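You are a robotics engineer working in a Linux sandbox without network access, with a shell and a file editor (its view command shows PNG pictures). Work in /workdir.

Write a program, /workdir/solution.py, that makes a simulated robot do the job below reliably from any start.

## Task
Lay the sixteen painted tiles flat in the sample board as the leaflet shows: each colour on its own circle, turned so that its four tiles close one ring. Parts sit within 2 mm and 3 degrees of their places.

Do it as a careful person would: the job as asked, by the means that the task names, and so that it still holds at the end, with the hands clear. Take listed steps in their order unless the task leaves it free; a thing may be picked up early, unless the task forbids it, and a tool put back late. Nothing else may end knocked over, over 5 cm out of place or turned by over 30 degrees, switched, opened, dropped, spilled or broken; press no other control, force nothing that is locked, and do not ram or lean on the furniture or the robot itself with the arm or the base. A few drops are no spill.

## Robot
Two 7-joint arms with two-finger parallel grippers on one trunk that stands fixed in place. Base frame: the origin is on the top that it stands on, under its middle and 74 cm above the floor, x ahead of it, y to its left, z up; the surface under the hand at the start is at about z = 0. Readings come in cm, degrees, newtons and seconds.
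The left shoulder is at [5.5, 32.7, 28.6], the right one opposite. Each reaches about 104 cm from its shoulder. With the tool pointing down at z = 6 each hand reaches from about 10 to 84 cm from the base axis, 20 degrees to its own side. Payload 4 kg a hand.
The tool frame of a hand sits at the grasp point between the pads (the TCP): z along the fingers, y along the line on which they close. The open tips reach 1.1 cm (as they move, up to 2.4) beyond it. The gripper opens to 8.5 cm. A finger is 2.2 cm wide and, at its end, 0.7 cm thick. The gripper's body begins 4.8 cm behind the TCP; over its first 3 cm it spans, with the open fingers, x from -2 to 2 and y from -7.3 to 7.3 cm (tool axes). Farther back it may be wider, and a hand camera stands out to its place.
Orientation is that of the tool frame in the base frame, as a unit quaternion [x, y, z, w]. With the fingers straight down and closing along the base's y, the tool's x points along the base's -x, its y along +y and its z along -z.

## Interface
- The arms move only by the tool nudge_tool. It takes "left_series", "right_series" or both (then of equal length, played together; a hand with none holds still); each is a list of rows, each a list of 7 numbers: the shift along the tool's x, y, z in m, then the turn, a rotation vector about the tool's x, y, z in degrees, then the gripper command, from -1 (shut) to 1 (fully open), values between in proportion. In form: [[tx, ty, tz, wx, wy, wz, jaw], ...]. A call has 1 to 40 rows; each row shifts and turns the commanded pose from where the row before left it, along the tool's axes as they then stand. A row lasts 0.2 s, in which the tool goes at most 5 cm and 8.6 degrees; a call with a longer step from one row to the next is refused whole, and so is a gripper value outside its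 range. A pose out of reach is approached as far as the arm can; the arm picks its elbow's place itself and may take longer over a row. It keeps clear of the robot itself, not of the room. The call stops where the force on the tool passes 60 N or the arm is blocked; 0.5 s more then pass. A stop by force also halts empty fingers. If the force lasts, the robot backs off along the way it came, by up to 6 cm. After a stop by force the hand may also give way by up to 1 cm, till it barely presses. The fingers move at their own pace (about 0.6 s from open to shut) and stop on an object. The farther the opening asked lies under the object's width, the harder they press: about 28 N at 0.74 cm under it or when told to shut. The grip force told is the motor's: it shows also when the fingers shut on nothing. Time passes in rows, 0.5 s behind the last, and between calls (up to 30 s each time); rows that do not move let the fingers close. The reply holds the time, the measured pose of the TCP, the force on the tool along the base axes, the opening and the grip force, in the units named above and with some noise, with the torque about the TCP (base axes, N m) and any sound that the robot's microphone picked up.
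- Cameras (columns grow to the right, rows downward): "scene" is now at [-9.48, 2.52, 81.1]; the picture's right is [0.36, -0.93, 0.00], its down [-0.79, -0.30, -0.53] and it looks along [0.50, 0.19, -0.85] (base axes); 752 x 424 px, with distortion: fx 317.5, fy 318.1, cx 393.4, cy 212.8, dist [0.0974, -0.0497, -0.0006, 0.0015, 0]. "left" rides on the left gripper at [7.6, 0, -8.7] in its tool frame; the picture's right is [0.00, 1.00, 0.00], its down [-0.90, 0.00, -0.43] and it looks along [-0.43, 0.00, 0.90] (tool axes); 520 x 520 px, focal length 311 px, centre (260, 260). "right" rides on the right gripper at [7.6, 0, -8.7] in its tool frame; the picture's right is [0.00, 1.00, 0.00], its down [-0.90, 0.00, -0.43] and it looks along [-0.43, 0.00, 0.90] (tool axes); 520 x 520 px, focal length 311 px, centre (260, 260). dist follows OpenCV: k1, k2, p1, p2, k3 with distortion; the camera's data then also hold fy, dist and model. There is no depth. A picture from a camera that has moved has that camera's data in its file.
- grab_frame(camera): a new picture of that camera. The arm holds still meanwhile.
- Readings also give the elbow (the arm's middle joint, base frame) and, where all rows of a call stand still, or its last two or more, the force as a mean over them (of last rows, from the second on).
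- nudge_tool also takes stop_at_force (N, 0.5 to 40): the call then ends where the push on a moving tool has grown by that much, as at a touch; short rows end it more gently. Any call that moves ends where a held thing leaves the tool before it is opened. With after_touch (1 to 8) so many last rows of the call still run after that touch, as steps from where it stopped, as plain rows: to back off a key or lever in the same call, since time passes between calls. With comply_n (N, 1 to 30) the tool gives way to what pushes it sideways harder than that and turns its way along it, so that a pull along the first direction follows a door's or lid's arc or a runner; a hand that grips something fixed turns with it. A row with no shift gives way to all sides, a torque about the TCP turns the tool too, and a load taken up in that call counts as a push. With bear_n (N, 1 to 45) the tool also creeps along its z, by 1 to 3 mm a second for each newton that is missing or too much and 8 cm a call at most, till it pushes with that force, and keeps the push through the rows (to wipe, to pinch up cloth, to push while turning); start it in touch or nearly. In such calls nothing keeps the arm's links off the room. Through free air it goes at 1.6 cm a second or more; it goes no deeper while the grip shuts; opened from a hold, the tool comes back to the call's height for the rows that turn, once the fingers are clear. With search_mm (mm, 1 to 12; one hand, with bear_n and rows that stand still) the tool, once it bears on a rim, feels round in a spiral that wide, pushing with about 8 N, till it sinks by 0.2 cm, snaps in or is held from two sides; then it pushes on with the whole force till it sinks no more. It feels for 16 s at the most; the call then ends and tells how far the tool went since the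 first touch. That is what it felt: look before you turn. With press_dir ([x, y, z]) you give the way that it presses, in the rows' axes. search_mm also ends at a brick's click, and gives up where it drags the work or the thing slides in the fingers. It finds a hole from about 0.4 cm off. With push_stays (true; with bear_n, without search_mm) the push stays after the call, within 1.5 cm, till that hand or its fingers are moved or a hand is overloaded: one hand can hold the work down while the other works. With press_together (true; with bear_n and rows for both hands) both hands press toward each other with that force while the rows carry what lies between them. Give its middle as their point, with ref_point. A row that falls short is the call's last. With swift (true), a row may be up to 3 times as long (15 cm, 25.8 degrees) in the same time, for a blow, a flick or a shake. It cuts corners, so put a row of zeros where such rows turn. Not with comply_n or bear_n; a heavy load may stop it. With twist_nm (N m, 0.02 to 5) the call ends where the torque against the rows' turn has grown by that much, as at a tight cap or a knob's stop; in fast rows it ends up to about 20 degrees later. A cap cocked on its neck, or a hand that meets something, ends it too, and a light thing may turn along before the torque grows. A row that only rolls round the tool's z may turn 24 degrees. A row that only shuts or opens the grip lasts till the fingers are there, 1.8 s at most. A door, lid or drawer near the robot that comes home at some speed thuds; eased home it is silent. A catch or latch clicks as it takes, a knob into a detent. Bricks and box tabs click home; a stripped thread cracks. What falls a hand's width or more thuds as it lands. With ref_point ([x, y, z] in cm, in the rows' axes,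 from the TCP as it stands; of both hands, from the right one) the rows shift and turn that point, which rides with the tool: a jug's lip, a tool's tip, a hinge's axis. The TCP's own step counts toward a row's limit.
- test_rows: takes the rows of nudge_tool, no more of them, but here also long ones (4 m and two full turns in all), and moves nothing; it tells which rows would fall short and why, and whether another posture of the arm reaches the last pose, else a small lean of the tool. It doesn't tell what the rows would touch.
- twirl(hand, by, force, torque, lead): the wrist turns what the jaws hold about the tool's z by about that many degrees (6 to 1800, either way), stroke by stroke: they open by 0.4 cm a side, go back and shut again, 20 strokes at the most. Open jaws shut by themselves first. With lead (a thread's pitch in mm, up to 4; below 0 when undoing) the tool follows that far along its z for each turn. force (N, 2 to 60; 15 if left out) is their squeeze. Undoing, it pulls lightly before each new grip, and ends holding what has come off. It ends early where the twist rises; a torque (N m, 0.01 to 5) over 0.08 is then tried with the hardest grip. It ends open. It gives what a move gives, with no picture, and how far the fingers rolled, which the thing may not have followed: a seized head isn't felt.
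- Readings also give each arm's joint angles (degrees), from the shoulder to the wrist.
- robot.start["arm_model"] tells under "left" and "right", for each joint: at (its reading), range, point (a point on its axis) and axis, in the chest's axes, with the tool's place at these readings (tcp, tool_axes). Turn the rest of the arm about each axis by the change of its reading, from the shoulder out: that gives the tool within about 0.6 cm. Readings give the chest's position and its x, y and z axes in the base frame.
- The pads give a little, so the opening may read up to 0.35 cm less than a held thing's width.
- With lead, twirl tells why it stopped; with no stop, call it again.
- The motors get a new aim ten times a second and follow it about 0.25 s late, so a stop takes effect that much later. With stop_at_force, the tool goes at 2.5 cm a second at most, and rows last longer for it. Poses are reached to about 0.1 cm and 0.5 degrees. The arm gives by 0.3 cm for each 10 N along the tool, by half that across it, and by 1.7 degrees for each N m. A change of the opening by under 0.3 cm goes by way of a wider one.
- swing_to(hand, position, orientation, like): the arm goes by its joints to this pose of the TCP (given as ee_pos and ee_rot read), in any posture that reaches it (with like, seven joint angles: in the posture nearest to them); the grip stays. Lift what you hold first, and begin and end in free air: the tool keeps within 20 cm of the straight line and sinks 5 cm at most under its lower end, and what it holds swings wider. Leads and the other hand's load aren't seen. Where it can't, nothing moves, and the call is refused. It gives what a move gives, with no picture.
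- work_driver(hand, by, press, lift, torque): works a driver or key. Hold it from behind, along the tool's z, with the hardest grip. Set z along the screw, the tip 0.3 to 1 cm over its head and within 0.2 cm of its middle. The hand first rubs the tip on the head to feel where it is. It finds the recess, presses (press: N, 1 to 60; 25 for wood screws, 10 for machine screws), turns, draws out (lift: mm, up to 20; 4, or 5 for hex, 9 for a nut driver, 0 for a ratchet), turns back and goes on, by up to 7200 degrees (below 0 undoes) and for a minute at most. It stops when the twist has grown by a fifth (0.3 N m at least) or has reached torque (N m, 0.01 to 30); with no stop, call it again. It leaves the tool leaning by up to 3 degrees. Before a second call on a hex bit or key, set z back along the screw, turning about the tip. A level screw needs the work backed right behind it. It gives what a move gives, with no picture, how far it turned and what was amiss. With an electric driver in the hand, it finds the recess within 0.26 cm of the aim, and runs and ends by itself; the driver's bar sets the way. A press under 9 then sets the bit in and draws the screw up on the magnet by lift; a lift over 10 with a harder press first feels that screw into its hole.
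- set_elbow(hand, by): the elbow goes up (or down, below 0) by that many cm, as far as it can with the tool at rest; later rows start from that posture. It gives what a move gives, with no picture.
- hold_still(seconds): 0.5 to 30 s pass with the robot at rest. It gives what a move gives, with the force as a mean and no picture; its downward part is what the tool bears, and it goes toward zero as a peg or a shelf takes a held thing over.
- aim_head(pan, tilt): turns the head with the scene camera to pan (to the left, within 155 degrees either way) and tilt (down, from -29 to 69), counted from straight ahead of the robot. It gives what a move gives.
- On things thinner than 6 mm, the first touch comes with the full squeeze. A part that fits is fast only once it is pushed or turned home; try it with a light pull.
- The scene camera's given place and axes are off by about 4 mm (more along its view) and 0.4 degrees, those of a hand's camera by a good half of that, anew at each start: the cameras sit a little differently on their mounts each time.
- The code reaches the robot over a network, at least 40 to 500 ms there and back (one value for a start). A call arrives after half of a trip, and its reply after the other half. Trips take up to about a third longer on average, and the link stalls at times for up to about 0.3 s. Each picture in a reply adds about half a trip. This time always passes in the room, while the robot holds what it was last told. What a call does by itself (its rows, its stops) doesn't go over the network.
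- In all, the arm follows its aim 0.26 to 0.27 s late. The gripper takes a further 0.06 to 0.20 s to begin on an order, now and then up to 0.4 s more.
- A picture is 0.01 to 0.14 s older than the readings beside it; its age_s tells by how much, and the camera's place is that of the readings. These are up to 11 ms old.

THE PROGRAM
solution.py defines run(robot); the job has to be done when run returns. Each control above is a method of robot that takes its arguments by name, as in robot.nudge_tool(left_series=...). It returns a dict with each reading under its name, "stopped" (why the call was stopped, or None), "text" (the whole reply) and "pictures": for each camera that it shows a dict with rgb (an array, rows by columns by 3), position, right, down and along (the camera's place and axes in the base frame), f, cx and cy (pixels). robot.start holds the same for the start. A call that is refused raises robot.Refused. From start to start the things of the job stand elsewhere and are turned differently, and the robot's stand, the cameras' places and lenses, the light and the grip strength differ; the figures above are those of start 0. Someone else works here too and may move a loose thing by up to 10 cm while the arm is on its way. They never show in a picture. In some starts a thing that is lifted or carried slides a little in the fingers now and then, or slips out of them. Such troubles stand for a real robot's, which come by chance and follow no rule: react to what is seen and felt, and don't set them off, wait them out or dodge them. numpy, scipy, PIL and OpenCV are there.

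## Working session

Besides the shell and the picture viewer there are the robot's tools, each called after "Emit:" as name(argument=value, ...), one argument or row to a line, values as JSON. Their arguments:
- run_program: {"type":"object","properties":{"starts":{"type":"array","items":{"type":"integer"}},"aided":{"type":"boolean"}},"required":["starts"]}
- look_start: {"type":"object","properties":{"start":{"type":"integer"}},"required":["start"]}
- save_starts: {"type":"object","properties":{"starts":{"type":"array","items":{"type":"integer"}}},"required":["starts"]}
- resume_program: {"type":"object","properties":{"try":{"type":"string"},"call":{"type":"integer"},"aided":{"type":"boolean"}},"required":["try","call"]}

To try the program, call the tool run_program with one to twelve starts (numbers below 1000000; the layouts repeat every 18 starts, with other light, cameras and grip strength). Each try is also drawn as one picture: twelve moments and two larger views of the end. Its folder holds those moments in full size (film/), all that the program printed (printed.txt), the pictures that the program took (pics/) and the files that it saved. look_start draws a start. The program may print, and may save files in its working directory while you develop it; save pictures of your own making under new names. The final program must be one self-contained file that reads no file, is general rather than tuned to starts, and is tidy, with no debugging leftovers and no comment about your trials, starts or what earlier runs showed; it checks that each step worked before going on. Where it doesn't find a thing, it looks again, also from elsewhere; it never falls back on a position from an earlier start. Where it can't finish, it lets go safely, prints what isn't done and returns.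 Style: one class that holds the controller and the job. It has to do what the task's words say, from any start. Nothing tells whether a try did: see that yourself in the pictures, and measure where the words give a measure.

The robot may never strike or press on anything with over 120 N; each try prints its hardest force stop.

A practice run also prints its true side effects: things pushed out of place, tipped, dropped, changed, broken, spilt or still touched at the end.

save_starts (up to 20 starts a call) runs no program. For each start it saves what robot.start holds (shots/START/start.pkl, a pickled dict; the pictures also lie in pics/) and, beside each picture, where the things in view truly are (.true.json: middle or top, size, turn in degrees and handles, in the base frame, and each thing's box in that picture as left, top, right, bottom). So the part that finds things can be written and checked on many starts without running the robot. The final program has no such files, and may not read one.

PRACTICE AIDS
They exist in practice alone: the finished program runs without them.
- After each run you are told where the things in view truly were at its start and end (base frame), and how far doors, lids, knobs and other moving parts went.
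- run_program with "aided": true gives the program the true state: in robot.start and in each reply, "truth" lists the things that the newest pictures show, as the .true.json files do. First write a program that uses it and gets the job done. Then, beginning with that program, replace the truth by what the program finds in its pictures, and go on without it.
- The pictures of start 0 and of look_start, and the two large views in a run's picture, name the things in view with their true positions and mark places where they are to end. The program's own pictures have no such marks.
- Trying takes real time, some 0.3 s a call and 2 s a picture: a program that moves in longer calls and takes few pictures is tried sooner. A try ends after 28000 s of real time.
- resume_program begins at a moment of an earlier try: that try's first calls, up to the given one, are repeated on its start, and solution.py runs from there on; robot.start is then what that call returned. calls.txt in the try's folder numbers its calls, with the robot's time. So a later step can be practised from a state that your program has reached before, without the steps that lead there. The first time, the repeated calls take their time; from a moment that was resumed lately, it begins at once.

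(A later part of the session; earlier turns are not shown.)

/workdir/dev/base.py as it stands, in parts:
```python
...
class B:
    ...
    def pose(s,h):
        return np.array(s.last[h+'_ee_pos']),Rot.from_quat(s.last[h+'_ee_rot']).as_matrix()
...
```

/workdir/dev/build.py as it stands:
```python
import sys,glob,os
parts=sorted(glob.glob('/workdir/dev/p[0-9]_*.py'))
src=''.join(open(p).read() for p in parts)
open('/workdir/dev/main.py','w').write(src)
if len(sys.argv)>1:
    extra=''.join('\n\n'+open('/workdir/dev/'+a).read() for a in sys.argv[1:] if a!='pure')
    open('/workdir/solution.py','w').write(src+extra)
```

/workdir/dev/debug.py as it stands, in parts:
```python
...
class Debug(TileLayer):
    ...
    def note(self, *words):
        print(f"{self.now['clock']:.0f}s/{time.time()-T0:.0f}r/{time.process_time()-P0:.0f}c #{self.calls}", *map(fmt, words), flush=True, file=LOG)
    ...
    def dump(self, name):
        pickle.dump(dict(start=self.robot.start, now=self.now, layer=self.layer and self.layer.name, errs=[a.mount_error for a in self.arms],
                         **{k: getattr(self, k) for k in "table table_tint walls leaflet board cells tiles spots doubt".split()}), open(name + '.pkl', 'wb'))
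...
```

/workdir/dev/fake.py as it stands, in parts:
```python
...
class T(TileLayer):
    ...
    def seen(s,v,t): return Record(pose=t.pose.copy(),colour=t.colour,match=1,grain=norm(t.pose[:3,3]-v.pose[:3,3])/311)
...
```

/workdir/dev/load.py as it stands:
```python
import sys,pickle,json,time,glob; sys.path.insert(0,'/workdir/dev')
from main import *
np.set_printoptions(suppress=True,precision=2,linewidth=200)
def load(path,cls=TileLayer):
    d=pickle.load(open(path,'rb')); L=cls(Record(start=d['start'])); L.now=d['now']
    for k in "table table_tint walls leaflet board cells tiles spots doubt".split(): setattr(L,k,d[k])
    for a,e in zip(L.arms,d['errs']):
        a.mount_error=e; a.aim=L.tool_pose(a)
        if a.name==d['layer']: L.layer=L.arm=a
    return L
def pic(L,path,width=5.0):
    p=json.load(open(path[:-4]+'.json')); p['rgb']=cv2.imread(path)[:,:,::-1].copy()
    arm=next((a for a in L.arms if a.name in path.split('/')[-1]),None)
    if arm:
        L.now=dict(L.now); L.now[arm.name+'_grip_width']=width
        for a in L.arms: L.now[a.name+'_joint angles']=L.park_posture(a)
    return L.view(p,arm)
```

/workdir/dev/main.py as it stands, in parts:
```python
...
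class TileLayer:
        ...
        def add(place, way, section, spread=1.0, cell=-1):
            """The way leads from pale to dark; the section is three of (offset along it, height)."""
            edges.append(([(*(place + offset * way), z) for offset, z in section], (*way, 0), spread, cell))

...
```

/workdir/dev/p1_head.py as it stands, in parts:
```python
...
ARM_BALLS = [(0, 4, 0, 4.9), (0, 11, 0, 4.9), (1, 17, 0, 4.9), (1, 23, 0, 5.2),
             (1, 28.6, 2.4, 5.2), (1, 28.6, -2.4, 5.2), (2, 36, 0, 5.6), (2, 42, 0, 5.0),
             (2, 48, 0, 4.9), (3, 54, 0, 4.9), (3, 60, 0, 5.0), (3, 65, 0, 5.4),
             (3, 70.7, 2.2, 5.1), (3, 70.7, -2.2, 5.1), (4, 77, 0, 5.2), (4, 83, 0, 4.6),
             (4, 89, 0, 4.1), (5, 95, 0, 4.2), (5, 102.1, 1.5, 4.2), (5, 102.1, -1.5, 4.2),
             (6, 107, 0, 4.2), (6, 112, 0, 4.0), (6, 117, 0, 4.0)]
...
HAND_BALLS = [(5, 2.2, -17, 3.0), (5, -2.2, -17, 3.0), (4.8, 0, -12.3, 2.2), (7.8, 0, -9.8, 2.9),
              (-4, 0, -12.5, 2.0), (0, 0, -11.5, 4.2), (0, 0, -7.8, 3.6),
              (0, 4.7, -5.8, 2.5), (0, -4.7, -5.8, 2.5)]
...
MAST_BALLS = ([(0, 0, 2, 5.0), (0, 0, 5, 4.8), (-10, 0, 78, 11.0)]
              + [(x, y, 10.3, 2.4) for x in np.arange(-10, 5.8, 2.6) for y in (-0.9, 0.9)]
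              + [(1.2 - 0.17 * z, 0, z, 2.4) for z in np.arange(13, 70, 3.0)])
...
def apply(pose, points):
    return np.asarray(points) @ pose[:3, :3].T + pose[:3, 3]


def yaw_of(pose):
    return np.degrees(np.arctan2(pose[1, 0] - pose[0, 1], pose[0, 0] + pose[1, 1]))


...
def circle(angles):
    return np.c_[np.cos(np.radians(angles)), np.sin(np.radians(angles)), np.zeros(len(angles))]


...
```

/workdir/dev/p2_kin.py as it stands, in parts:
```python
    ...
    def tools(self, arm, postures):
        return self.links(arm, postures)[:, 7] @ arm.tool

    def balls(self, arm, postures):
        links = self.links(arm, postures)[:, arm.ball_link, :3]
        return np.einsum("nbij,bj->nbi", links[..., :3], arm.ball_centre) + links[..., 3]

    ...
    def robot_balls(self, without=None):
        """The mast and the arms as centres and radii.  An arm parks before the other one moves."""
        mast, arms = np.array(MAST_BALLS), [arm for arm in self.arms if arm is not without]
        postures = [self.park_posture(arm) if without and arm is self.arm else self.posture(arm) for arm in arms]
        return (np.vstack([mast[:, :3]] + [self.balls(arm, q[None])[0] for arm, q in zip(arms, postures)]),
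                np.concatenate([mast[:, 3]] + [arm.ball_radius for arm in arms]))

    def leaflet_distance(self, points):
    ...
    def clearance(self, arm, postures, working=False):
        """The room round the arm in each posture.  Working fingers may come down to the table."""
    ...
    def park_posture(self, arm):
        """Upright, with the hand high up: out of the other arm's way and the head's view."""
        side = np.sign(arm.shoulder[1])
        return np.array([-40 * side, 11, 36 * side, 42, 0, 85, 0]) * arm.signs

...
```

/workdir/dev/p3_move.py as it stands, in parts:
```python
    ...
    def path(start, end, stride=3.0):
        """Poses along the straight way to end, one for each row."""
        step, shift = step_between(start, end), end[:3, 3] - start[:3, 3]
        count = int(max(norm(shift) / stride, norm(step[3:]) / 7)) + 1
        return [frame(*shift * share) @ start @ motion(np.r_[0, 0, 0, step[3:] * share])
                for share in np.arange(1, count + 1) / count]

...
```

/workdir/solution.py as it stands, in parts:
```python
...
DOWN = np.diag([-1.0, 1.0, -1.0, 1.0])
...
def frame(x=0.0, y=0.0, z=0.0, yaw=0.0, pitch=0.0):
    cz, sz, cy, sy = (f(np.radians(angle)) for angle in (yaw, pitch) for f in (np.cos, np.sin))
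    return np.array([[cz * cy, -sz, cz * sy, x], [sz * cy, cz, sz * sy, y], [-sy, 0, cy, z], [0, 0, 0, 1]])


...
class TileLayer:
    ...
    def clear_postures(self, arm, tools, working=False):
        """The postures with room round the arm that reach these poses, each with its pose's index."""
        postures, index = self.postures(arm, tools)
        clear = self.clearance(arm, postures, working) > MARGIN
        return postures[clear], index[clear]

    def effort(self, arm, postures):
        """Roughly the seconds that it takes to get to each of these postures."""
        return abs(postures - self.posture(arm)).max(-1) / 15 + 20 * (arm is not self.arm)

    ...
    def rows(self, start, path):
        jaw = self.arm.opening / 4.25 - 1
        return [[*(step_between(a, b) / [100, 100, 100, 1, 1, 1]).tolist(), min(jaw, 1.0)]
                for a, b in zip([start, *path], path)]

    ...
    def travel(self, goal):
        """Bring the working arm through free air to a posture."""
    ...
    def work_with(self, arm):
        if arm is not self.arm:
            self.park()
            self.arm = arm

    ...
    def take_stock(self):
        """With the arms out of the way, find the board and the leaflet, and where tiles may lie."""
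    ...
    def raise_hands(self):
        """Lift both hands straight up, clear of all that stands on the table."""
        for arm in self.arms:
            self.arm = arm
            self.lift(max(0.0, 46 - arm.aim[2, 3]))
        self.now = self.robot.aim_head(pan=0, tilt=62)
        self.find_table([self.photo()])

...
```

View /workdir/runs/012_start2/film.png

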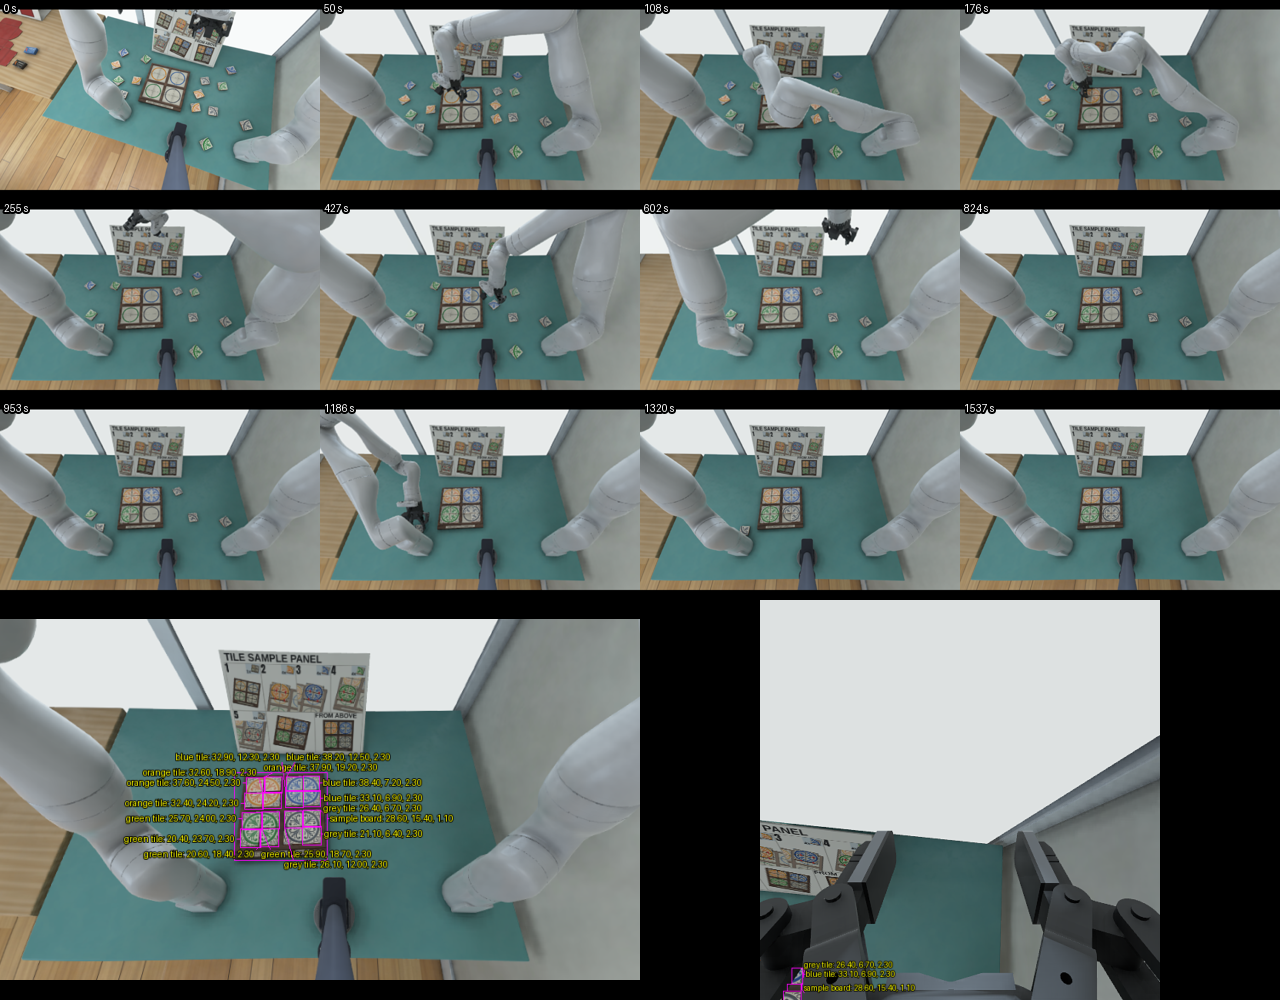

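```bash
cd /workdir; sed -n 296,306p runs/012_start2/log.txt | cut -c1-260; echo; sed -n 315,322p runs/012_start2/log.txt | cut -c1-260; echo;  sed -n 517,528p runs/012_start2/log.txt | cut -c1-230; echo; sed -n 570,586p runs/012_start2/log.txt | cut -c1-230
```

```text
653s/772r/146c #232 move right green [23.4  43.77  0.9 ] 153.250 to [24.23 -4.36  0.9 ] lean 15.000 skew 0.000 81.776 [ 79.17  64.89  -0.02  37.32   4.58  63.41 -17.47]
673s/782r/147c #233    swing_to right [42.38 26.94 13.65] err [ 0.02  0.03  0.    0.04  0.04 -0.24] dq 3.416 dt 19.700 None 6.260 [ 56.  66.  10.  27. -21.  88. -28.] room 7.715
677s/785r/147c #234    swing_to right [ 58.63 -24.09  67.34] err [-0.02  0.07  0.04  0.21 -0.01 -0.11] dq 3.900 dt 4.000 None 6.260 [37. 11. 32. 42.  1. 85. -0.] room 10.226
678s/788r/147c #235 board score 1.141
678s/790r/149c #235 leaflet score 0.974 0.974 [51.23 11.64  0.  ] 268.500
685s/794r/149c #236    swing_to right [29.65 12.78 18.88] err [-0.02 -0.02  0.05 -0.09 -0.18 -0.15] dq 0.935 dt 6.800 None 6.260 [ 31.  28. -30. 104.  -6.  33.  50.] room 11.185
688s/797r/149c #238    swing_to right [28.28 16.1   9.31] err [-0.06  0.03  0.05 -0.14 -0.08 -0.09] dq 0.628 dt 3.200 None 6.260 [ 53.  46. -22.  83.  19.  55.  70.] room 9.910
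693s/802r/149c #240    swing_to right [34.35 16.46  7.81] err [-0.02 -0.05 -0.01 -0.17  0.14  0.17] dq 4.187 dt 4.600 None 6.260 [ 39.  82. -56.  26.  25. 108. 126.] room 6.053
697s/805r/150c #242    swing_to right [28.86 14.41 16.1 ] err [ 0.03  0.   -0.02 -0.21 -0.07 -0.24] dq 3.125 dt 3.700 None 6.260 [ 36.  67. -82.  68.  60.  99. 147.] room 13.435
697s/807r/150c #243 board fit [29.4  15.53] -87.744 1039 1084 0.170
697s/807r/151c #243 board fit [29.39 15.51] -87.407 1102 1104 0.146

720s/851r/178c #247 move right green [23.49 43.92  0.9 ] 153.133 to [24.23 -4.36  0.9 ] lean 15.000 skew 0.000 82.929 [ 79.14  65.26  -0.02  36.5    4.58  63.87 -17.52]
738s/863r/178c #248    swing_to right [54.21 14.94 41.29] err [ 0.    0.04  0.05 -0.12 -0.01  0.13] dq 1.450 dt 17.300 None 6.260 [48. 31.  6. 52. -4. 68. 30.] room 8.354
740s/866r/178c #249    swing_to right [ 58.63 -24.09  67.34] err [-0.04 -0.05 -0.04  0.23 -0.01  0.15] dq 3.900 dt 2.600 None 6.260 [38. 11. 32. 42.  1. 85. -1.] room 10.222
742s/870r/179c #250 board score 1.141
742s/873r/182c #250 leaflet score 0.976 0.976 [51.23 11.64  0.  ] 268.500
750s/880r/182c #251    swing_to right [29.65 12.78 18.88] err [ 0.06  0.01  0.05  0.   -0.07 -0.22] dq 0.535 dt 8.700 None 6.260 [ 30.  28. -30. 104.  -6.  33.  49.] room 11.186
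754s/885r/182c #253    swing_to right [28.28 16.1   9.31] err [-0.09  0.02 -0.09 -0.05  0.25  0.02] dq 1.973 dt 3.900 None 6.260 [ 52.  46. -23.  83.  20.  55.  70.] room 9.954
759s/890r/183c #255    swing_to right [34.35 16.46  7.81] err [ 0.02 -0.04  0.01 -0.   -0.21  0.12] dq 2.787 dt 4.600 None 6.260 [ 39.  82. -58.  27.  26. 108. 126.] room 6.231

1265s/1602r/353c #411 move left grey [15.17 37.91  0.9 ] 90.088 to [ 8.23 19.64  0.9 ] lean 45.000 skew 0.000 119.168 [  36.96   64.45   72.6   127.02  -31.44   74.95 -115.27]
1287s/1616r/353c #412    swing_to right [ 58.63 -24.09  67.34] err [ 0.06  0.    0.05  0.25 -0.01 -0.21] dq 6.200 dt 21.700 None 6.200 [36. 11. 30. 42.  2. 85. -1.] room 10.203
1291s/1621r/353c #413    swing_to left [50.   33.26 22.37] err [ 0.01 -0.02  0.02 -0.11  0.06  0.16] dq 1.902 dt 4.000 None 6.150 [ 36.  37.  50.  84. -14.  80. -59.] room 6.080
1295s/1626r/353c #414    swing_to left [18.72 37.92  8.81] err [ 0.02 -0.03  0.01 -0.17 -0.33  0.02] dq 0.342 dt 3.900 None 6.150 [  37.   64.   73.  127.  -32.   75. -115.] room 6.422
1295s/1629r/354c #415 tiles 1 laid 15 [[grey [14.92 37.71  0.9 ] 90.302 0.973]]
1298s/1632r/354c #416    swing_to left [15.64 37.71  2.48] err [ 0.04 -0.01  0.06 -0.    0.03  0.3 ] dq 0.622 dt 3.400 None 6.150 [  33.   71.   63.  132.  -42.   65. -111.] room 3.147
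1300s/1635r/354c #417    nudge_tool left [15.64 37.71  2.48] err [ 0.04 -0.02  0.04 -0.    0.03  0.3 ] dq 0 dt 1.900 None 5.020 [  34.   71.   63.  132.  -42.   65. -111.] room 3.169
1302s/1639r/354c #418    nudge_tool left [ 8.82 19.23  6.78] err [  2.75  15.73   2.73  19.68  -0.46 -20.5 ] dq 0 dt 2.100 it fell short 5.020 [  47.   64.   69.  136.  -36.   67. -115.] room 2.134
1305s/1644r/354c #419    nudge_tool left [15.64 37.71  6.78] err [ 0.7  -3.31  0.74 -4.23 -0.14  4.51] dq 0 dt 1.200 it fell short 5.020 [  46.   64.   68.  136.  -36.   68. -115.] room 2.144
1307s/1647r/354c #420    nudge_tool left [14.64 34.4   2.28] err [ 3.14 -0.03 -3.18  0.1  -0.26  0.03] dq 0 dt 1.500 stopped in row 3 (left hand): the force on the tool changed by as much as was asked; the commanded pose now lies 
1308s/1650r/354c #421    nudge_tool left [14.65 34.38  6.75] err [0.19 0.08 0.21 0.12 0.36 0.05] dq 0 dt 1.700 None 6.290 [  45.   64.   68.  136.  -36.   68. -114.] room 1.884
1310s/1652r/354c #422    nudge_tool left [17.45 34.11 13.1 ] err [-0.05 -0.04  0.16  0.12  0.36  0.05] dq 0 dt 2.100 None 6.290 [  49.   57.   76.  129.  -25.   78. -120.] room 3.314

1417s/1815r/387c #456 move left grey [14.24 31.65  0.9 ] 78.516 to [ 8.23 19.64  0.9 ] lean 45.000 skew -14.000 162.453 [  70.02   74.93   84.17  129.74  -36.99   84.7  -104.51]
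1431s/1829r/387c #457    swing_to right [61.88 15.3  49.84] err [ 0.09 -0.07 -0.09 -0.22 -0.21  0.15] dq 0.935 dt 14.200 None 6.200 [  40.   40.  -45.   44. -105.  -78.   77.] room 4.312
1435s/1832r/387c #458    swing_to right [ 62.85 -17.6   90.97] err [-0.05  0.01 -0.01  0.09  0.1  -0.04] dq 1.706 dt 3.500 None 6.200 [ 40.  29. -30.  10. -83. -77.  87.] room 7.692
1440s/1838r/387c #459    swing_to right [ 52.04   5.6  110.55] err [-0.08 -0.01  0.03 -0.11 -0.02  0.1 ] dq 6.450 dt 5.300 None 6.200 [ 42.  20.   8.  26. -48.   4.  47.] room 11.080
1445s/1844r/387c #460    swing_to right [ 58.63 -24.09  67.34] err [-0.02 -0.03  0.06  0.22  0.09  0.15] dq 4.000 dt 5.100 None 6.200 [38. 11. 32. 42.  1. 85. -1.] room 10.228
1447s/1846r/387c #461    nudge_tool left [58.62 24.12 67.33] err [-0.02  0.    0.02 -0.06 -0.03  0.05] dq 0 dt 1.900 None 8.480 [38. 11. 33. 42.  1. 85. -0.] room 12.744
1451s/1851r/387c #462    swing_to left [45.63 23.45 20.65] err [-0.04 -0.04 -0.01  0.15 -0.03  0.24] dq 2.536 dt 3.800 None 8.480 [ 53.  42.  56.  86. -16.  84. -54.] room 8.889
1454s/1855r/387c #463    swing_to left [17.44 30.12  8.81] err [ 0.03 -0.04  0.05  0.07 -0.21  0.15] dq 0.929 dt 3.700 None 8.480 [  70.   74.   83.  130.  -37.   84. -105.] room 5.135
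1454s/1857r/388c #464 tiles 1 laid 15 [[grey [14.13 31.62  0.9 ] 78.772 0.978]]
1458s/1861r/388c #465    swing_to left [14.79 31.31  2.48] err [-0.01 -0.    0.02  0.05 -0.08  0.31] dq 1.348 dt 3.500 None 8.480 [  68.   80.   73.  135.  -48.   76. -102.] room 1.365
1460s/1864r/388c #466    nudge_tool left [14.79 31.31  2.48] err [-0.02 -0.04  0.04  0.02 -0.04 -0.21] dq 0 dt 1.900 None 5.400 [  68.   80.   73.  135.  -48.   76. -103.] room 1.323
1463s/1869r/388c #467    nudge_tool left [ 8.88 19.33  6.78] err [ 0.21  0.01  0.08  0.07 -0.02 -0.06] dq 0 dt 3.100 None 5.250 [  93.   73.   78.  132.  -46.   94. -124.] room 2.670
1465s/1872r/388c #468    nudge_tool left [ 8.88 19.33  3.48] err [ 0.07 -0.12 -0.05 -0.04  0.   -0.1 ] dq 0 dt 1.700 None 5.250 [  92.   77.   73.  132.  -52.   92. -123.] room 2.472
1468s/1876r/388c #469    nudge_tool left [ 8.88 19.33  2.28] err [ 0.14  0.02 -0.22 -0.18  0.01 -0.04] dq 0 dt 2.900 stopped in row 10 (left hand): the force on the tool changed by as much as was asked; the commanded pose now lies
1469s/1878r/388c #470    nudge_tool left [ 8.94 19.33  2.53] err [-0.01 -0.    0.01 -0.   -0.   -0.  ] dq 0 dt 1.700 None 6.190 [  91.   79.   72.  131.  -54.   92. -123.] room 1.439
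1471s/1881r/388c #471    nudge_tool left [11.49 18.1   8.86] err [ 0.17  0.1   0.02  0.15 -0.01 -0.06] dq 0 dt 2.100 None 6.190 [  91.   70.   79.  127.  -43.   96. -127.] room 4.115
1471s/1884r/390c #472 tiles 1 laid 15 [[grey [ 8.41 19.66  0.9 ] 74.658 0.977]]
```

```bash
cd /workdir; for s in 1 2 3 4; do cp runs/012_start$s/survey.pkl lay/$s.new.pkl; done; cat runs/012_start3/printed.txt;  grep -n " move " runs/012_start3/log.txt | cut -c1-200; grep -n " tiles " runs/012_start3/log.txt | grep "green \[ *9\." | cut -c1-300 | head -20
```

```text
Trouble: no green tile is within sight and reach.
Trouble: no green tile is within sight and reach.
Trouble: no green tile is within sight and reach.
Trouble: no green tile is within sight and reach.
Trouble: no green tile is within sight and reach.
Trouble: no green tile is within sight and reach.
All sixteen tiles are laid.
16 laid 1490 s real 345 s cpu
27:79s/81r/19c #24 move right orange [24.94 -5.48  0.9 ] 10.894 to [44.05 13.03  2.7 ] lean 0.000 skew 0.000 11.009 [ 81.13  25.03  34.05 125.2  -23.75  36.02 -19.17]
44:98s/104r/22c #36 move right orange [ 44.67 -18.25   0.9 ] -158.377 to [44.13  7.7   2.7 ] lean 0.000 skew 0.000 10.296 [ 20.67  30.09   0.   109.71   0.    40.2    0.96]
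60:116s/127r/25c #47 move right orange [ 35.66 -19.17   0.9 ] -109.465 to [38.87  7.61  2.7 ] lean 0.000 skew 0.000 11.737 [ 24.75  22.21   0.01 125.44  -0.    32.35  45.8 ]
76:134s/151r/28c #58 move right orange [ 92.12 -17.69   0.9 ] -136.113 to [ 72.79 -21.55   0.9 ] lean 45.000 skew -14.000 115.591 [  25.41   74.83   63.49   60.61   71.63  -57.51 -102.87]
89:159s/176r/29c #70 move right orange [ 72.8  -21.39   0.9 ] -135.978 to [38.74 12.92  2.7 ] lean 0.000 skew 0.000 118.705 [ 19.72  63.7   33.08  42.05 150.21 -79.97  46.11]
106:182s/205r/32c #82 move right blue [14.9  15.99  0.9 ] 103.345 to [50.75 13.17  2.7 ] lean 0.000 skew 0.000 14.121 [ 94.06  39.44  23.08  93.4  161.32 -51.01 -50.47]
122:201s/233r/34c #93 move right blue [ 24.94 -15.03   0.9 ] -74.370 to [56.04 13.29  2.7 ] lean 0.000 skew 0.000 30.349 [-84.47 -39.54 -98.39 135.13 127.21 -52.26 -51.84]
139:225s/269r/41c #105 move left blue [ 24.22 -31.4    0.9 ] -123.144 to [ 34.79 -31.55   0.9 ] lean 0.000 skew 0.000 52.458 [  89.48   65.45   49.51   46.33  -44.32   81.94 -112.58]
155:272s/313r/44c #120 move right blue [ 34.78 -31.56   0.9 ] -123.287 to [56.15  8.    2.7 ] lean 0.000 skew 0.000 38.306 [  2.57  18.72   0.01 132.13  -0.    29.15  54.17]
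172:298s/350r/51c #132 move left blue [75.3  24.42  0.9 ] -6.101 to [ 50.79 -15.55   0.9 ] lean 0.000 skew 0.000 62.972 [ 10.75  66.83  16.05  31.63 -14.85  82.62   3.76]
184:328s/390r/55c #143 move right blue [ 50.8  -15.52   0.9 ] -6.222 to [50.82  7.91  2.7 ] lean 0.000 skew 0.000 134.979 [21.14 36.43  0.   96.28  0.   47.29 62.64]
201:354s/431r/59c #155 move right green [27.54  2.81  0.9 ] 10.370 to [44.32  1.05  2.7 ] lean 0.000 skew 0.000 8.242 [  58.77   30.45    0.    108.98    0.     40.57 -138.39]
217:372s/461r/63c #166 move right green [67.27 -3.82  0.9 ] 131.156 to [44.42 -4.24  2.7 ] lean 0.000 skew 0.000 13.165 [ 25.33  62.27   0.    40.95   0.    76.78 -74.17]
233:395s/495r/68c #177 move right green [72.31  8.45  0.9 ] 133.646 to [39.03  0.93  2.7 ] lean 15.000 skew 0.000 25.339 [ 34.55  66.1   16.16  34.82 -20.08  66.1   19.87]
387:908s/1200r/306c #308 move right green [ 9.47 -1.33  0.9 ] -94.740 to [12.79  2.45  0.9 ] lean 30.000 skew 0.000 52.139 [ 55.11  31.99   0.05 120.55 145.2  -49.28 148.3 ]
399:939s/1242r/308c #319 move right green [12.78  2.57  0.9 ] -94.867 to [39.11 -4.38  2.7 ] lean 0.000 skew 0.000 120.714 [102.65  27.18  31.67 120.05 157.38 -38.56 119.31]
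415:957s/1275r/312c #330 move right grey [ 59.25 -20.4    0.9 ] -145.498 to [51.16 -4.11  2.7 ] lean 0.000 skew 0.000 7.906 [ 47.22  61.59  72.32  83.11 121.05 -77.98  62.54]
431:975s/1305r/316c #341 move right grey [75.64 -3.51  0.9 ] -3.053 to [51.01  1.17  2.7 ] lean 15.000 skew 0.000 25.781 [ 45.8   75.05  79.12  44.43 109.56 -78.31  -5.43]
447:994s/1338r/320c #352 move right grey [ 12.6  -11.36   0.9 ] -83.722 to [56.45 -3.98  2.7 ] lean 15.000 skew 0.000 37.872 [ 55.33  19.16   0.05 135.1  161.13 -37.22 147.22]
463:1014s/1375r/325c #363 move right grey [85.91 11.26  0.9 ] 131.682 to [66.79 -3.55  0.9 ] lean 45.000 skew 0.000 69.705 [ 13.29  70.93 -32.2   49.08  28.55  22.12   6.02]
475:1043s/1416r/328c #374 move right grey [66.76 -3.48  0.9 ] 131.848 to [56.29  1.34  2.7 ] lean 0.000 skew 0.000 115.471 [25.79 61.59  0.   42.2   0.   76.21 16.06]
20:61s/61r/13c #18 tiles 10 laid 0 [[blue [ 24.92 -15.09   0.9 ] -74.348 0.967] [orange [ 44.6  -18.27   0.9 ] -158.327 0.958] [green [27.49  2.75  0.9 ] 10.345 0.968] [blue [14.9  15.99  0.9 ] 103.345 0.972] [blue [ 24.19 -31.45   0.9 ] -123.096 0.967] [orange [24.94 -5.48  0.9 ] 10.894 0.949] [ora
267:483s/616r/105c #204 tiles 4 laid 11 [[grey [ 12.55 -11.36   0.9 ] -83.684 0.976] [green [ 9.41 -1.33  0.9 ] -94.703 0.963]]
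288:561s/713r/142c #222 tiles 4 laid 11 [[grey [ 12.53 -11.36   0.9 ] -83.725 0.975] [green [ 9.4  -1.33  0.9 ] -94.760 0.957]]
318:675s/841r/187c #249 tiles 4 laid 11 [[green [ 9.38 -1.31  0.9 ] -94.680 0.974] [grey [ 12.52 -11.35   0.9 ] -83.588 0.977]]
342:756s/951r/227c #270 tiles 4 laid 11 [[grey [ 12.49 -11.31   0.9 ] -83.622 0.976] [green [ 9.34 -1.29  0.9 ] -94.607 0.964]]
363:827s/1058r/265c #288 tiles 4 laid 11 [[grey [ 12.53 -11.35   0.9 ] -83.816 0.965] [green [ 9.42 -1.32  0.9 ] -94.936 0.962]]
386:908s/1193r/298c #308 tiles 5 laid 11 [[grey [ 12.6  -11.36   0.9 ] -83.722 0.976] [green [ 9.47 -1.33  0.9 ] -94.740 0.968]]
390:925s/1220r/307c #311 tiles 5 laid 11 [[green [ 9.37 -1.27  0.9 ] -94.754 0.966]]
```

```bash
cd /workdir; rm lay/2.pkl; for s in 1 2 3 4; do mv lay/$s.new.pkl lay/$s.pkl; done; cat > /tmp/a.py <<'E'
import sys; sys.path.insert(0,'/workdir/dev')
from load import *
L=load('/workdir/runs/012_start2/end.pkl')
R,Lf=L.arms
def own(arm,q):
    b=L.balls(arm,np.array([q],float))[0]; f,s=arm.ball_pairs
    d=norm(b[f]-b[s],axis=1)-arm.ball_radius[f]-arm.ball_radius[s]
    o=np.argsort(d)[:4]
    return [(int(f[i]),int(s[i]),round(d[i],1)) for i in o]
print(len(ARM_BALLS),len(HAND_BALLS), Lf.limits)
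for q in ([-33,80,-79,133,46,82,102],[47,64,69,136,-36,67,-115],[46,64,68,136,-36,68,-115],[-37,78,-76,133,45,79,105],[68,80,73,135,-48,76,-103],[93,73,78,132,-46,94,-124],[91,79,72,131,-54,92,-123],[-53,85,-72,128,54,88,112]):
    print(q,own(Lf,q), L.tools(Lf,np.array([q],float))[0][:3,3])
q=np.array([[79.17,64.89,-0.02,37.32,4.58,63.41,-17.47]])
b=L.balls(R,q)[0]; c,r=L.robot_balls(without=R)
d=cdist(b,c)-r-R.ball_radius[:,None]
for k in np.argsort(d.ravel())[:6]:
    i,j=np.unravel_index(k,d.shape); print(i,j-len(MAST_BALLS),d[i,j],b[i],c[j])
print(L.clearance(R,q), L.tools(R,q))
E
python3 /tmp/a.py; grep -n -B12 -A3 "board score" runs/012_start4/log.txt | cut -c1-220 | sed -n 14,50p; cat runs/012_start4/printed.txt
```

```text
23 9 [[-175.  175.]
 [-126.  126.]
 [-175.  175.]
 [   2.  145.]
 [-175.  175.]
 [-117.  117.]
 [-175.  175.]]
[-33, 80, -79, 133, 46, 82, 102] [(26, 2, np.float64(2.2)), (26, 3, np.float64(2.4)), (34, 0, np.float64(2.9)), (35, 0, np.float64(3.0))] [14.46 31.03  6.71]
[47, 64, 69, 136, -36, 67, -115] [(35, 0, np.float64(2.2)), (26, 2, np.float64(2.5)), (26, 3, np.float64(2.6)), (35, 1, np.float64(3.2))] [14.78 34.57  6.75]
[46, 64, 68, 136, -36, 68, -115] [(35, 0, np.float64(2.0)), (26, 2, np.float64(2.2)), (26, 3, np.float64(2.3)), (35, 1, np.float64(2.9))] [14.29 33.96  6.81]
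[-37, 78, -76, 133, 45, 79, 105] [(26, 2, np.float64(2.1)), (26, 3, np.float64(2.3)), (34, 0, np.float64(2.4)), (35, 0, np.float64(2.8))] [14.21 31.41  6.62]
[68, 80, 73, 135, -48, 76, -103] [(35, 0, np.float64(2.1)), (26, 2, np.float64(2.4)), (26, 1, np.float64(3.0)), (34, 0, np.float64(3.4))] [14.38 31.04  2.57]
[93, 73, 78, 132, -46, 94, -124] [(34, 0, np.float64(5.1)), (26, 6, np.float64(5.6)), (32, 1, np.float64(5.7)), (34, 1, np.float64(5.7))] [ 8.85 19.38  7.04]
[91, 79, 72, 131, -54, 92, -123] [(34, 0, np.float64(5.3)), (32, 0, np.float64(5.8)), (30, 0, np.float64(7.2)), (26, 2, np.float64(7.5))] [ 9.28 19.22  2.29]
[-53, 85, -72, 128, 54, 88, 112] [(35, 0, np.float64(3.9)), (26, 2, np.float64(5.0)), (33, 0, np.float64(5.0)), (26, 1, np.float64(5.4))] [16.21 37.9   2.34]
17 7 1.1065565653453602 [17.63 27.79 41.31] [ 7.98 31.37 41.75]
18 7 1.1128672132396007 [17.46 34.86 39.69] [ 7.98 31.37 41.75]
18 6 1.5848664662881875 [17.46 34.86 39.69] [ 7.1  32.1  35.86]
17 8 2.0908949990218018 [17.63 27.79 41.31] [ 8.86 30.64 47.64]
17 6 2.8180064031603704 [17.63 27.79 41.31] [ 7.1  32.1  35.86]
20 6 3.156110706786362 [19.5  35.75 35.08] [ 7.1  32.1  35.86]
[1.11] [[[ 0.43  0.89  0.12 22.41]
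  [ 0.86 -0.45  0.23 41.79]
  [ 0.26  0.   -0.97  9.9 ]
  [ 0.    0.    0.    1.  ]]]
384-594s/747r/131c #274 seat [ 0.01 -0.04 -0.01 -1.78  0.7   0.65] 0.058 0.977
385-594s/747r/131c #274 tiles 0 laid 16 [[grey [54.62  0.6   2.68] 3.857 0.976] [grey [54.95 -4.7   2.67] -86.187 0.976] [grey [49.66 -5.01  2.72] -176.412 0.974] [grey [49.36  0.27  2.69] 94.231 0.977]]
386-628s/798r/163c #275    swing_to right [ 62.83 -11.1   52.02] err [ 0.01 -0.02  0.01  0.06 -0.03  0.11] dq 0.668 dt 33.300 None 6.290 [-130.  -35.  -88.   84.   81.  -93.  -47.] room 3.538
387-631s/801r/163c #276    swing_to right [52.35  0.95 87.41] err [-0.04 -0.03 -0.02  0.11 -0.13 -0.05] dq 2.877 dt 3.600 None 6.290 [-73. -22. -73.  87.  32. -40. -44.] room 5.157
388-635s/804r/163c #277    swing_to right [44.2   9.04 70.86] err [-0.02  0.01 -0.06  0.16 -0.23  0.  ] dq 1.120 dt 4.200 None 6.290 [-17. -12. -55.  90. -16.  12. -48.] room 2.963
389-639s/806r/163c #278    swing_to right [ 35.88  -0.27 115.3 ] err [-0.03  0.13 -0.01 -0.23  0.03 -0.11] dq 0.883 dt 3.400 None 6.290 [ 18.   5. -38.  49. -12. -20. -53.] room 2.378
390-642s/808r/163c #279    swing_to right [ 25.85 -21.37 123.02] err [ 0.02  0.02 -0.03 -0.05  0.18 -0.08] dq 3.667 dt 2.800 None 6.290 [ 52.  22. -25.   8.  -3. -52. -60.] room 4.667
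391-646s/811r/163c #280    swing_to right [ 49.21   7.29 108.84] err [-0.03  0.03  0.    0.05 -0.09  0.09] dq 0.900 dt 4.200 None 6.290 [ 45.  16.   5.  25.  -1.  17. -30.] room 4.000
392-651s/814r/163c #281    swing_to right [ 58.59 -24.08  67.34] err [ 0.04  0.02  0.04  0.22 -0.02  0.14] dq 5.400 dt 5.000 None 6.290 [36. 11. 31. 42.  2. 85. -1.] room 3.325
393:652s/816r/164c #282 board score 1.091
394-652s/818r/166c #282 leaflet score 0.914 0.914 [50. 20.  0.] 3.000
395-658s/822r/166c #283    swing_to right [43.61  3.93 18.87] err [ 0.01  0.01 -0.05 -0.03  0.17  0.11] dq 1.786 dt 6.300 None 6.290 [ 89.  36.  49.  97.  -7.  44. -55.] room 6.865
396-661s/825r/166c #285    swing_to right [46.95  2.58  9.32] err [ 0.04 -0.    0.02 -0.    0.    0.  ] dq 0.941 dt 2.500 None 6.290 [ 64.  49.  41.  84. -35.  60. -74.] room 7.510
A blue tile slipped from the fingers; looking for it.
A green tile slipped from the fingers; looking for it.
A green tile slipped from the fingers; looking for it.
Trouble: the right arm found no free way.
All sixteen tiles are laid.
16 laid 909 s real 193 s cpu
```

```bash
cd /workdir; sed -n 372,384p runs/012_start4/log.txt | cut -c1-220; cat > /tmp/a.py <<'E'
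import sys,re; sys.path.insert(0,'/workdir/dev')
from load import *
L=load('/workdir/runs/012_start4/end.pkl')
R,Lf=L.arms
lines=[l for l in open('/workdir/runs/012_start4/log.txt').readlines()[:385] if 'swing_to' in l]
q=np.array(re.findall(r'\[([^\]]*)\] room',lines[-1])[0].split(),float)
print(q, L.walls, L.table.pose[:2,3], yaw_of(L.table.pose), L.table.half)
L.now=dict(L.now); L.now['right_joint angles']=q
def why(arm,q):
    b=L.balls(arm,q[None])[0]; f,s=arm.ball_pairs
    own=(norm(b[f]-b[s],axis=1)-arm.ball_radius[f]-arm.ball_radius[s]).min()
    m=arm.ball_link>1; b=b[m]; r=arm.ball_radius[m]
    c,rr=L.robot_balls(without=arm); flat=apply(inv(L.table.pose),b)[:,:2]
    return np.array([own,(cdist(b,c)-rr-r[:,None]).min(),(np.minimum(flat-L.walls[0],L.walls[1]-flat).min(-1)-r).min(),(L.leaflet_distance(b)-r).min(),(b[:,2]-r-2.7).min()])
for p in np.linspace(q,L.park_posture(R),12): print(p.round(),why(R,p))
E
python3 /tmp/a.py
```

```text
590s/738r/126c #271    swing_to right [40.8  -3.48 11.09] err [ 0.05 -0.02  0.02 -0.15 -0.14  0.19] dq 0.724 dt 5.400 None 6.290 [-108.  -59. -102.   98.  116.  -84.  -26.] room 8.533
590s/739r/126c #272 board fit [45.77  3.39] 3.522 114 114 0.133
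590s/741r/128c #272 seat [ 0.01 -0.02 -0.01 -0.46 -0.55 -0.12] 0.062 0.980
590s/741r/128c #272 seat [-0.02  0.02 -0.05  0.67 -0.25  0.33] 0.061 0.983
590s/741r/128c #272 seat [ 0.04 -0.   -0.08  0.21 -0.6   0.21] 0.065 0.985
590s/741r/128c #272 seat [-0.01 -0.   -0.04 -0.47  1.22  0.23] 0.058 0.966
590s/741r/128c #272 tiles 0 laid 16 [[green [37.66 -5.75  2.69] -176.602 0.980] [green [42.61 -0.14  2.65] 3.857 0.983] [green [42.96 -5.49  2.62] -86.265 0.985] [green [37.35 -0.49  2.66] 93.756 0.966]]
594s/744r/128c #273    swing_to right [52.63 -2.95 11.09] err [ 0.02 -0.02  0.04  0.14 -0.14 -0.17] dq 2.588 dt 4.100 None 6.290 [-122.  -64. -106.   78.  112.  -89.  -45.] room 8.116
594s/745r/129c #274 board fit [45.77  3.39] 3.583 120 120 0.149
594s/747r/131c #274 seat [ 0.    0.02 -0.02  0.42 -0.31  0.27] 0.060 0.976
594s/747r/131c #274 seat [-0.    0.01 -0.03  0.03 -0.45  0.23] 0.064 0.976
594s/747r/131c #274 seat [-0.01 -0.03  0.02 -0.52 -0.37  0.01] 0.062 0.974
594s/747r/131c #274 seat [ 0.01 -0.04 -0.01 -1.78  0.7   0.65] 0.058 0.977
[-122.  -64. -106.   78.  112.  -89.  -45.] (array([-42.12, -62.3 ]), array([41.8, 62.3])) [46.5  1. ] 90.0 [39.5 60. ]
[-122.  -64. -106.   78.  112.  -89.  -45.] [18.6  18.11  8.18 21.9   6.01]
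[-107.  -57.  -93.   75.  102.  -73.  -41.] [22.43 12.79  8.48 18.37 20.4 ]
[-93. -50. -80.  71.  92. -57. -37.] [23.81  6.39  8.23 20.5  25.02]
[-78. -44. -67.  68.  81. -42. -33.] [24.52 -4.69  7.52 41.42 25.66]
[-63. -37. -54.  65.  71. -26. -29.] [25.23  1.06  4.01 53.6  26.23]
[-48. -30. -41.  62.  61. -10. -25.] [25.93  2.89  1.67 58.61 26.71]
[-34. -23. -29.  58.  51.   6. -20.] [26.62  8.3   2.16 59.72 27.11]
[-19. -16. -16.  55.  41.  22. -16.] [27.28 12.74 -0.26 60.46 27.4 ]
[ -4.  -9.  -3.  52.  31.  38. -12.] [27.9  16.49 -6.74 60.77 27.6 ]
[11. -3. 10. 49. 20. 53. -8.] [28.37 18.91 -5.94 60.64 27.69]
[25.  4. 23. 45. 10. 69. -4.] [26.39 19.74  0.44 60.12 27.68]
[40. 11. 36. 42. -0. 85. -0.] [22.25 18.94  3.44 59.3  27.56]
```

```bash
cd /workdir; cat dev/x_survey.py; cat > /tmp/a.py <<'E'
import sys,re; sys.path.insert(0,'/workdir/dev')
from load import *
import matplotlib; matplotlib.use('Agg'); import matplotlib.pyplot as plt
fig,ax=plt.subplots(1,2,figsize=(16,9))
for s in range(18):
    things=[]
    for f in glob.glob(f'/workdir/shots/{s}/**/*.true.json',recursive=True):
        d=json.load(open(f))
        if s==0 and not things: print(str(d)[:600])
        for t in (d if isinstance(d,list) else d.get('things',d.get('objects',[]))): things.append(t)
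    a=ax[1 if s in (2,15) else 0]
    for t in things:
        p=t.get('middle') or t.get('top')
        if 'tile' in t['name']: a.plot(p[0],p[1],'k.')
        elif 'board' in t['name']: a.plot(p[0],p[1],'rs')
        else: a.plot(p[0],p[1],'b+')
for a in ax: a.set_aspect('equal'); a.grid(); a.plot([0,5.5,5.5],[0,32.7,-32.7],'go')
plt.savefig('/tmp/pos.png',dpi=80)
E
python3 /tmp/a.py; ls shots shots/0 shots/0/*
```

```text
def run(robot):
    L = Debug(robot)
    try:
        L.raise_hands(); L.take_stock(); L.note(L.layer.name, L.layer.mount_error, L.walls); L.find_missing_tiles()
        for t in L.tiles: L.note(t.colour, t.pose[:3,3], yaw_of(t.pose), t.match, t.grain)
    finally: L.dump('survey')
shots/0/start.pkl

shots:
0
1
10
11
12
13
14
15
16
17
2
3
4
5
6
7
8
9

shots/0:
pics
start.pkl

shots/0/pics:
000_left.json
000_left.png
000_left.true.json
000_right.json
000_right.png
000_right.true.json
000_scene.json
000_scene.png
000_scene.true.jsonTraceback (most recent call last):
  File "/tmp/a.py", line 3, in <module>
    import matplotlib; matplotlib.use('Agg'); import matplotlib.pyplot as plt
    ^^^^^^^^^^^^^^^^^
ModuleNotFoundError: No module named 'matplotlib'
```

```bash
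cd /workdir; head -c 700 shots/0/pics/000_scene.true.json; echo; cat > /tmp/a.py <<'E'
import sys,re; sys.path.insert(0,'/workdir/dev')
from load import *
img=np.full((760,1500,3),255,np.uint8)
def px(p,b): return (int(370+b*750-p[1]*5.5), int(640-p[0]*5.5))
for b in (0,1):
    for v in range(-60,121,10):
        cv2.line(img,px((v,-65),b),px((v,65),b),(225,225,225)); 
        if v<=60: cv2.line(img,px((-20,v),b),px((115,v),b),(225,225,225))
    for p in ((0,0),(5.5,32.7),(5.5,-32.7)): cv2.circle(img,px(p,b),27,(0,160,0),1)
allp={}
for s in range(18):
    things=[]
    for f in glob.glob(f'/workdir/shots/{s}/pics/*.true.json'):
        d=json.load(open(f)); things+= d if isinstance(d,list) else next(v for v in d.values() if isinstance(v,list))
    b=int(s in (2,15)); seen=set()
    for t in things:
        p=tuple(t.get('middle') or t.get('top'))
        if p in seen: continue
        seen.add(p)
        cv2.circle(img,px(p,b),3,(0,0,0) if 'tile' in t['name'] else (0,0,255) if 'board' in t['name'] else (255,0,0),-1)
    print(s,len(seen),end='; ')
cv2.imwrite('/tmp/pos.png',img)
E
python3 /tmp/a.py
```

```text
{"time_s": 0.0, "things": [{"name": "sample board", "centre": [46.0, 1.7, 1.1], "size": [25.2, 26.8, 2.2], "yaw": 0.0, "tilt": 0, "foot_top_z": [0.0, 2.2], "box": [407, 162, 518, 260]}, {"name": "orange tile", "centre": [76.1, -9.0, 0.5], "size": [5.0, 5.0, 0.9], "yaw": 9.0, "tilt": 0, "foot_top_z": [0.0, 0.9], "box": [510, 139, 527, 154]}, {"name": "orange tile", "centre": [27.2, -3.3, 0.5], "size": [5.0, 5.0, 0.9], "yaw": 52.0, "tilt": 0, "foot_top_z": [0.0, 0.9], "box": [450, 257, 477, 282]}, {"name": "orange tile", "centre": [15.7, 21.3, 0.5], "size": [5.0, 5.0, 0.9], "yaw": -149.0, "tilt": 0, "foot_top_z": [0.0, 0.9], "box": [351, 265, 372, 287]}, {"name": "orange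 tile", "centre": [77.8Traceback (most recent call last):
  File "/tmp/a.py", line 17, in <module>
    p=tuple(t.get('middle') or t.get('top'))
TypeError: 'NoneType' object is not iterable
```

```bash
cd /workdir; sed -i "s/t.get('middle') or t.get('top')/t['centre']/" /tmp/a.py; python3 /tmp/a.py
```

```text
0 16; 1 16; 2 16; 3 16; 4 16; 5 16; 6 16; 7 16; 8 16; 9 16; 10 16; 11 16; 12 16; 13 16; 14 16; 15 16; 16 16; 17 16; 
```

View /tmp/pos.png

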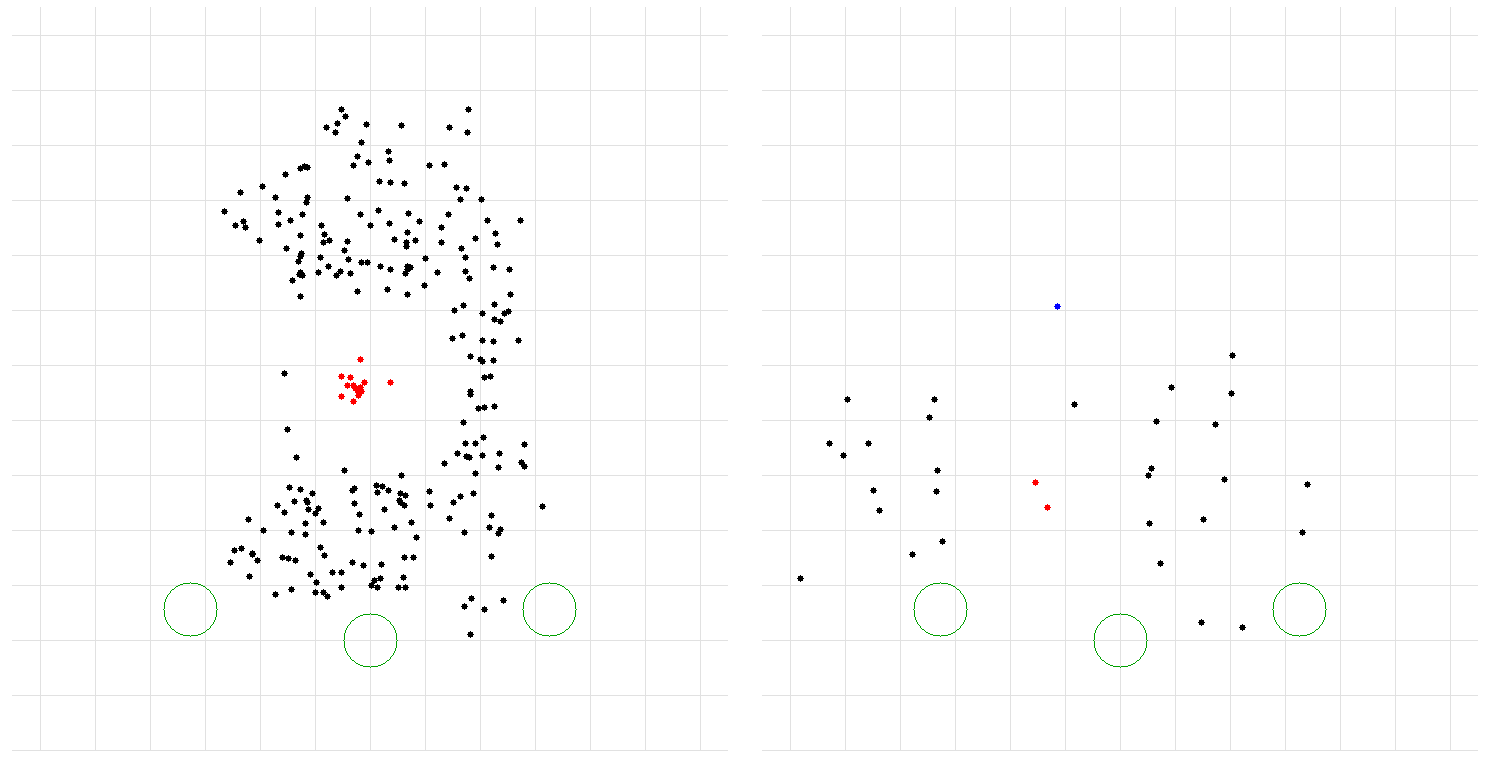

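```bash
cd /workdir; cat > dev/x_probe.py <<'E'
def run(robot):
    L = Debug(robot); out = []
    rng = np.random.default_rng(1)
    try:
        L.raise_hands(); L.take_stock()
        for arm in (L.arm, next(a for a in L.arms if a is not L.arm)):
            L.work_with(arm)
            other = next(a for a in L.arms if a is not arm)
            for kind, centre in (("mast", np.zeros(2)), ("own", arm.shoulder[:2]), ("other", other.shoulder[:2])):
                n = 0
                for _ in range(400):
                    if n >= 7: break
                    way = circle([rng.uniform(-75, 75)])[0]
                    yaw, lean = rng.uniform(0, 360), rng.choice([0, 0, 15, -15, 30, 45])
                    tool = frame(*centre + rng.uniform(17, 24) * way[:2], rng.uniform(7.5, 10), yaw, lean) @ DOWN
                    qs = L.clear_postures(arm, tool)[0]
                    qs = qs[L.clearance(arm, qs) > 2.5] if len(qs) else qs
                    if not len(qs): continue
                    path = [frame(*-0.4 * k * way) @ tool for k in range(1, 41)]
                    q = qs[L.effort(arm, qs).argmin()]
                    try: L.travel(q)
                    except RuntimeError as e:
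                        L.note("refused", e); out.append(dict(kind='refused', arm=arm.name, q=q, now={k: v for k, v in L.now.items() if k != 'pictures'})); continue
                    r = robot.test_rows(**{arm.name + "_series": L.rows(arm.aim, path)})
                    L.note(kind, arm.name, yaw, lean, r["text"][:700], list(r))
                    out.append(dict(kind=kind, arm=arm.name, path=path, r={k: v for k, v in r.items() if k != 'pictures'}, now={k: v for k, v in L.now.items() if k != 'pictures'}))
                    n += 1
    finally:
        L.dump('survey'); pickle.dump(out, open('probe.pkl', 'wb'))
E
cp solution.py /tmp/solution_012.py; python3 dev/build.py debug.py x_probe.py
```

```text
(no output)
```

Emit:
run_program(
  starts=[2],
)

```text
start 2: the program ran to its end; ended at 487 s after 137 calls; force stops 0; side effects: none; picture: runs/013_start2/film.png
truly, at the start (base frame, cm): sample board middle [28.6, 15.4, 1.1], turned -87.0 degrees; orange tile middle [21.1, -5.3, 0.5], turned 24.0 degrees; orange tile middle [27.0, 33.4, 0.5], turned -173.0 degrees; orange tile middle [33.5, 50.2, 0.5], turned 130.0 degrees; orange tile middle [29.9, -5.2, 0.5], turned -52.0 degrees; blue tile middle [43.8, 49.5, 0.5], turned 54.0 degrees; blue tile middle [51.8, -20.4, 0.5], turned 123.0 degrees; green tile middle [39.2, -17.3, 0.5], turned 21.0 degrees; green tile middle [43.7, 33.7, 0.5], turned 68.0 degrees; green tile middle [23.5, 43.8, 0.5], turned 153.0 degrees; green tile middle [3.2, -14.9, 0.5], turned 41.0 degrees; grey tile middle [39.7, -6.7, 0.5], turned -66.0 degrees; grey tile middle [19.6, -33.1, 0.5], turned 30.0 degrees; grey tile middle [22.0, -15.1, 0.5], turned -83.0 degrees; grey tile middle [15.6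, 37.7, 0.5], turned 90.0 degrees; leaflet middle [60.7, 11.3, 13.3], turned -91.0 degrees
truly, at the end (base frame, cm): sample board middle [28.6, 15.4, 1.1], turned -87.0 degrees; orange tile middle [21.1, -5.3, 0.5], turned 24.0 degrees; orange tile middle [27.0, 33.4, 0.5], turned -173.0 degrees; orange tile middle [33.5, 50.2, 0.5], turned 130.0 degrees; orange tile middle [29.9, -5.2, 0.5], turned -52.0 degrees; blue tile middle [43.8, 49.5, 0.5], turned 54.0 degrees; blue tile middle [21.9, 58.2, 0.5], turned -51.0 degrees; blue tile middle [51.8, -20.4, 0.5], turned 123.0 degrees; green tile middle [39.2, -17.3, 0.5], turned 21.0 degrees; green tile middle [43.7, 33.7, 0.5], turned 68.0 degrees; green tile middle [3.2, -14.9, 0.5], turned 41.0 degrees; grey tile middle [39.7, -6.7, 0.5], turned -66.0 degrees; grey tile middle [19.6, -33.1, 0.5], turned 30.0 degrees; grey tile middle [15.6, 37.7, 0.5], turned 90.0 degrees
```

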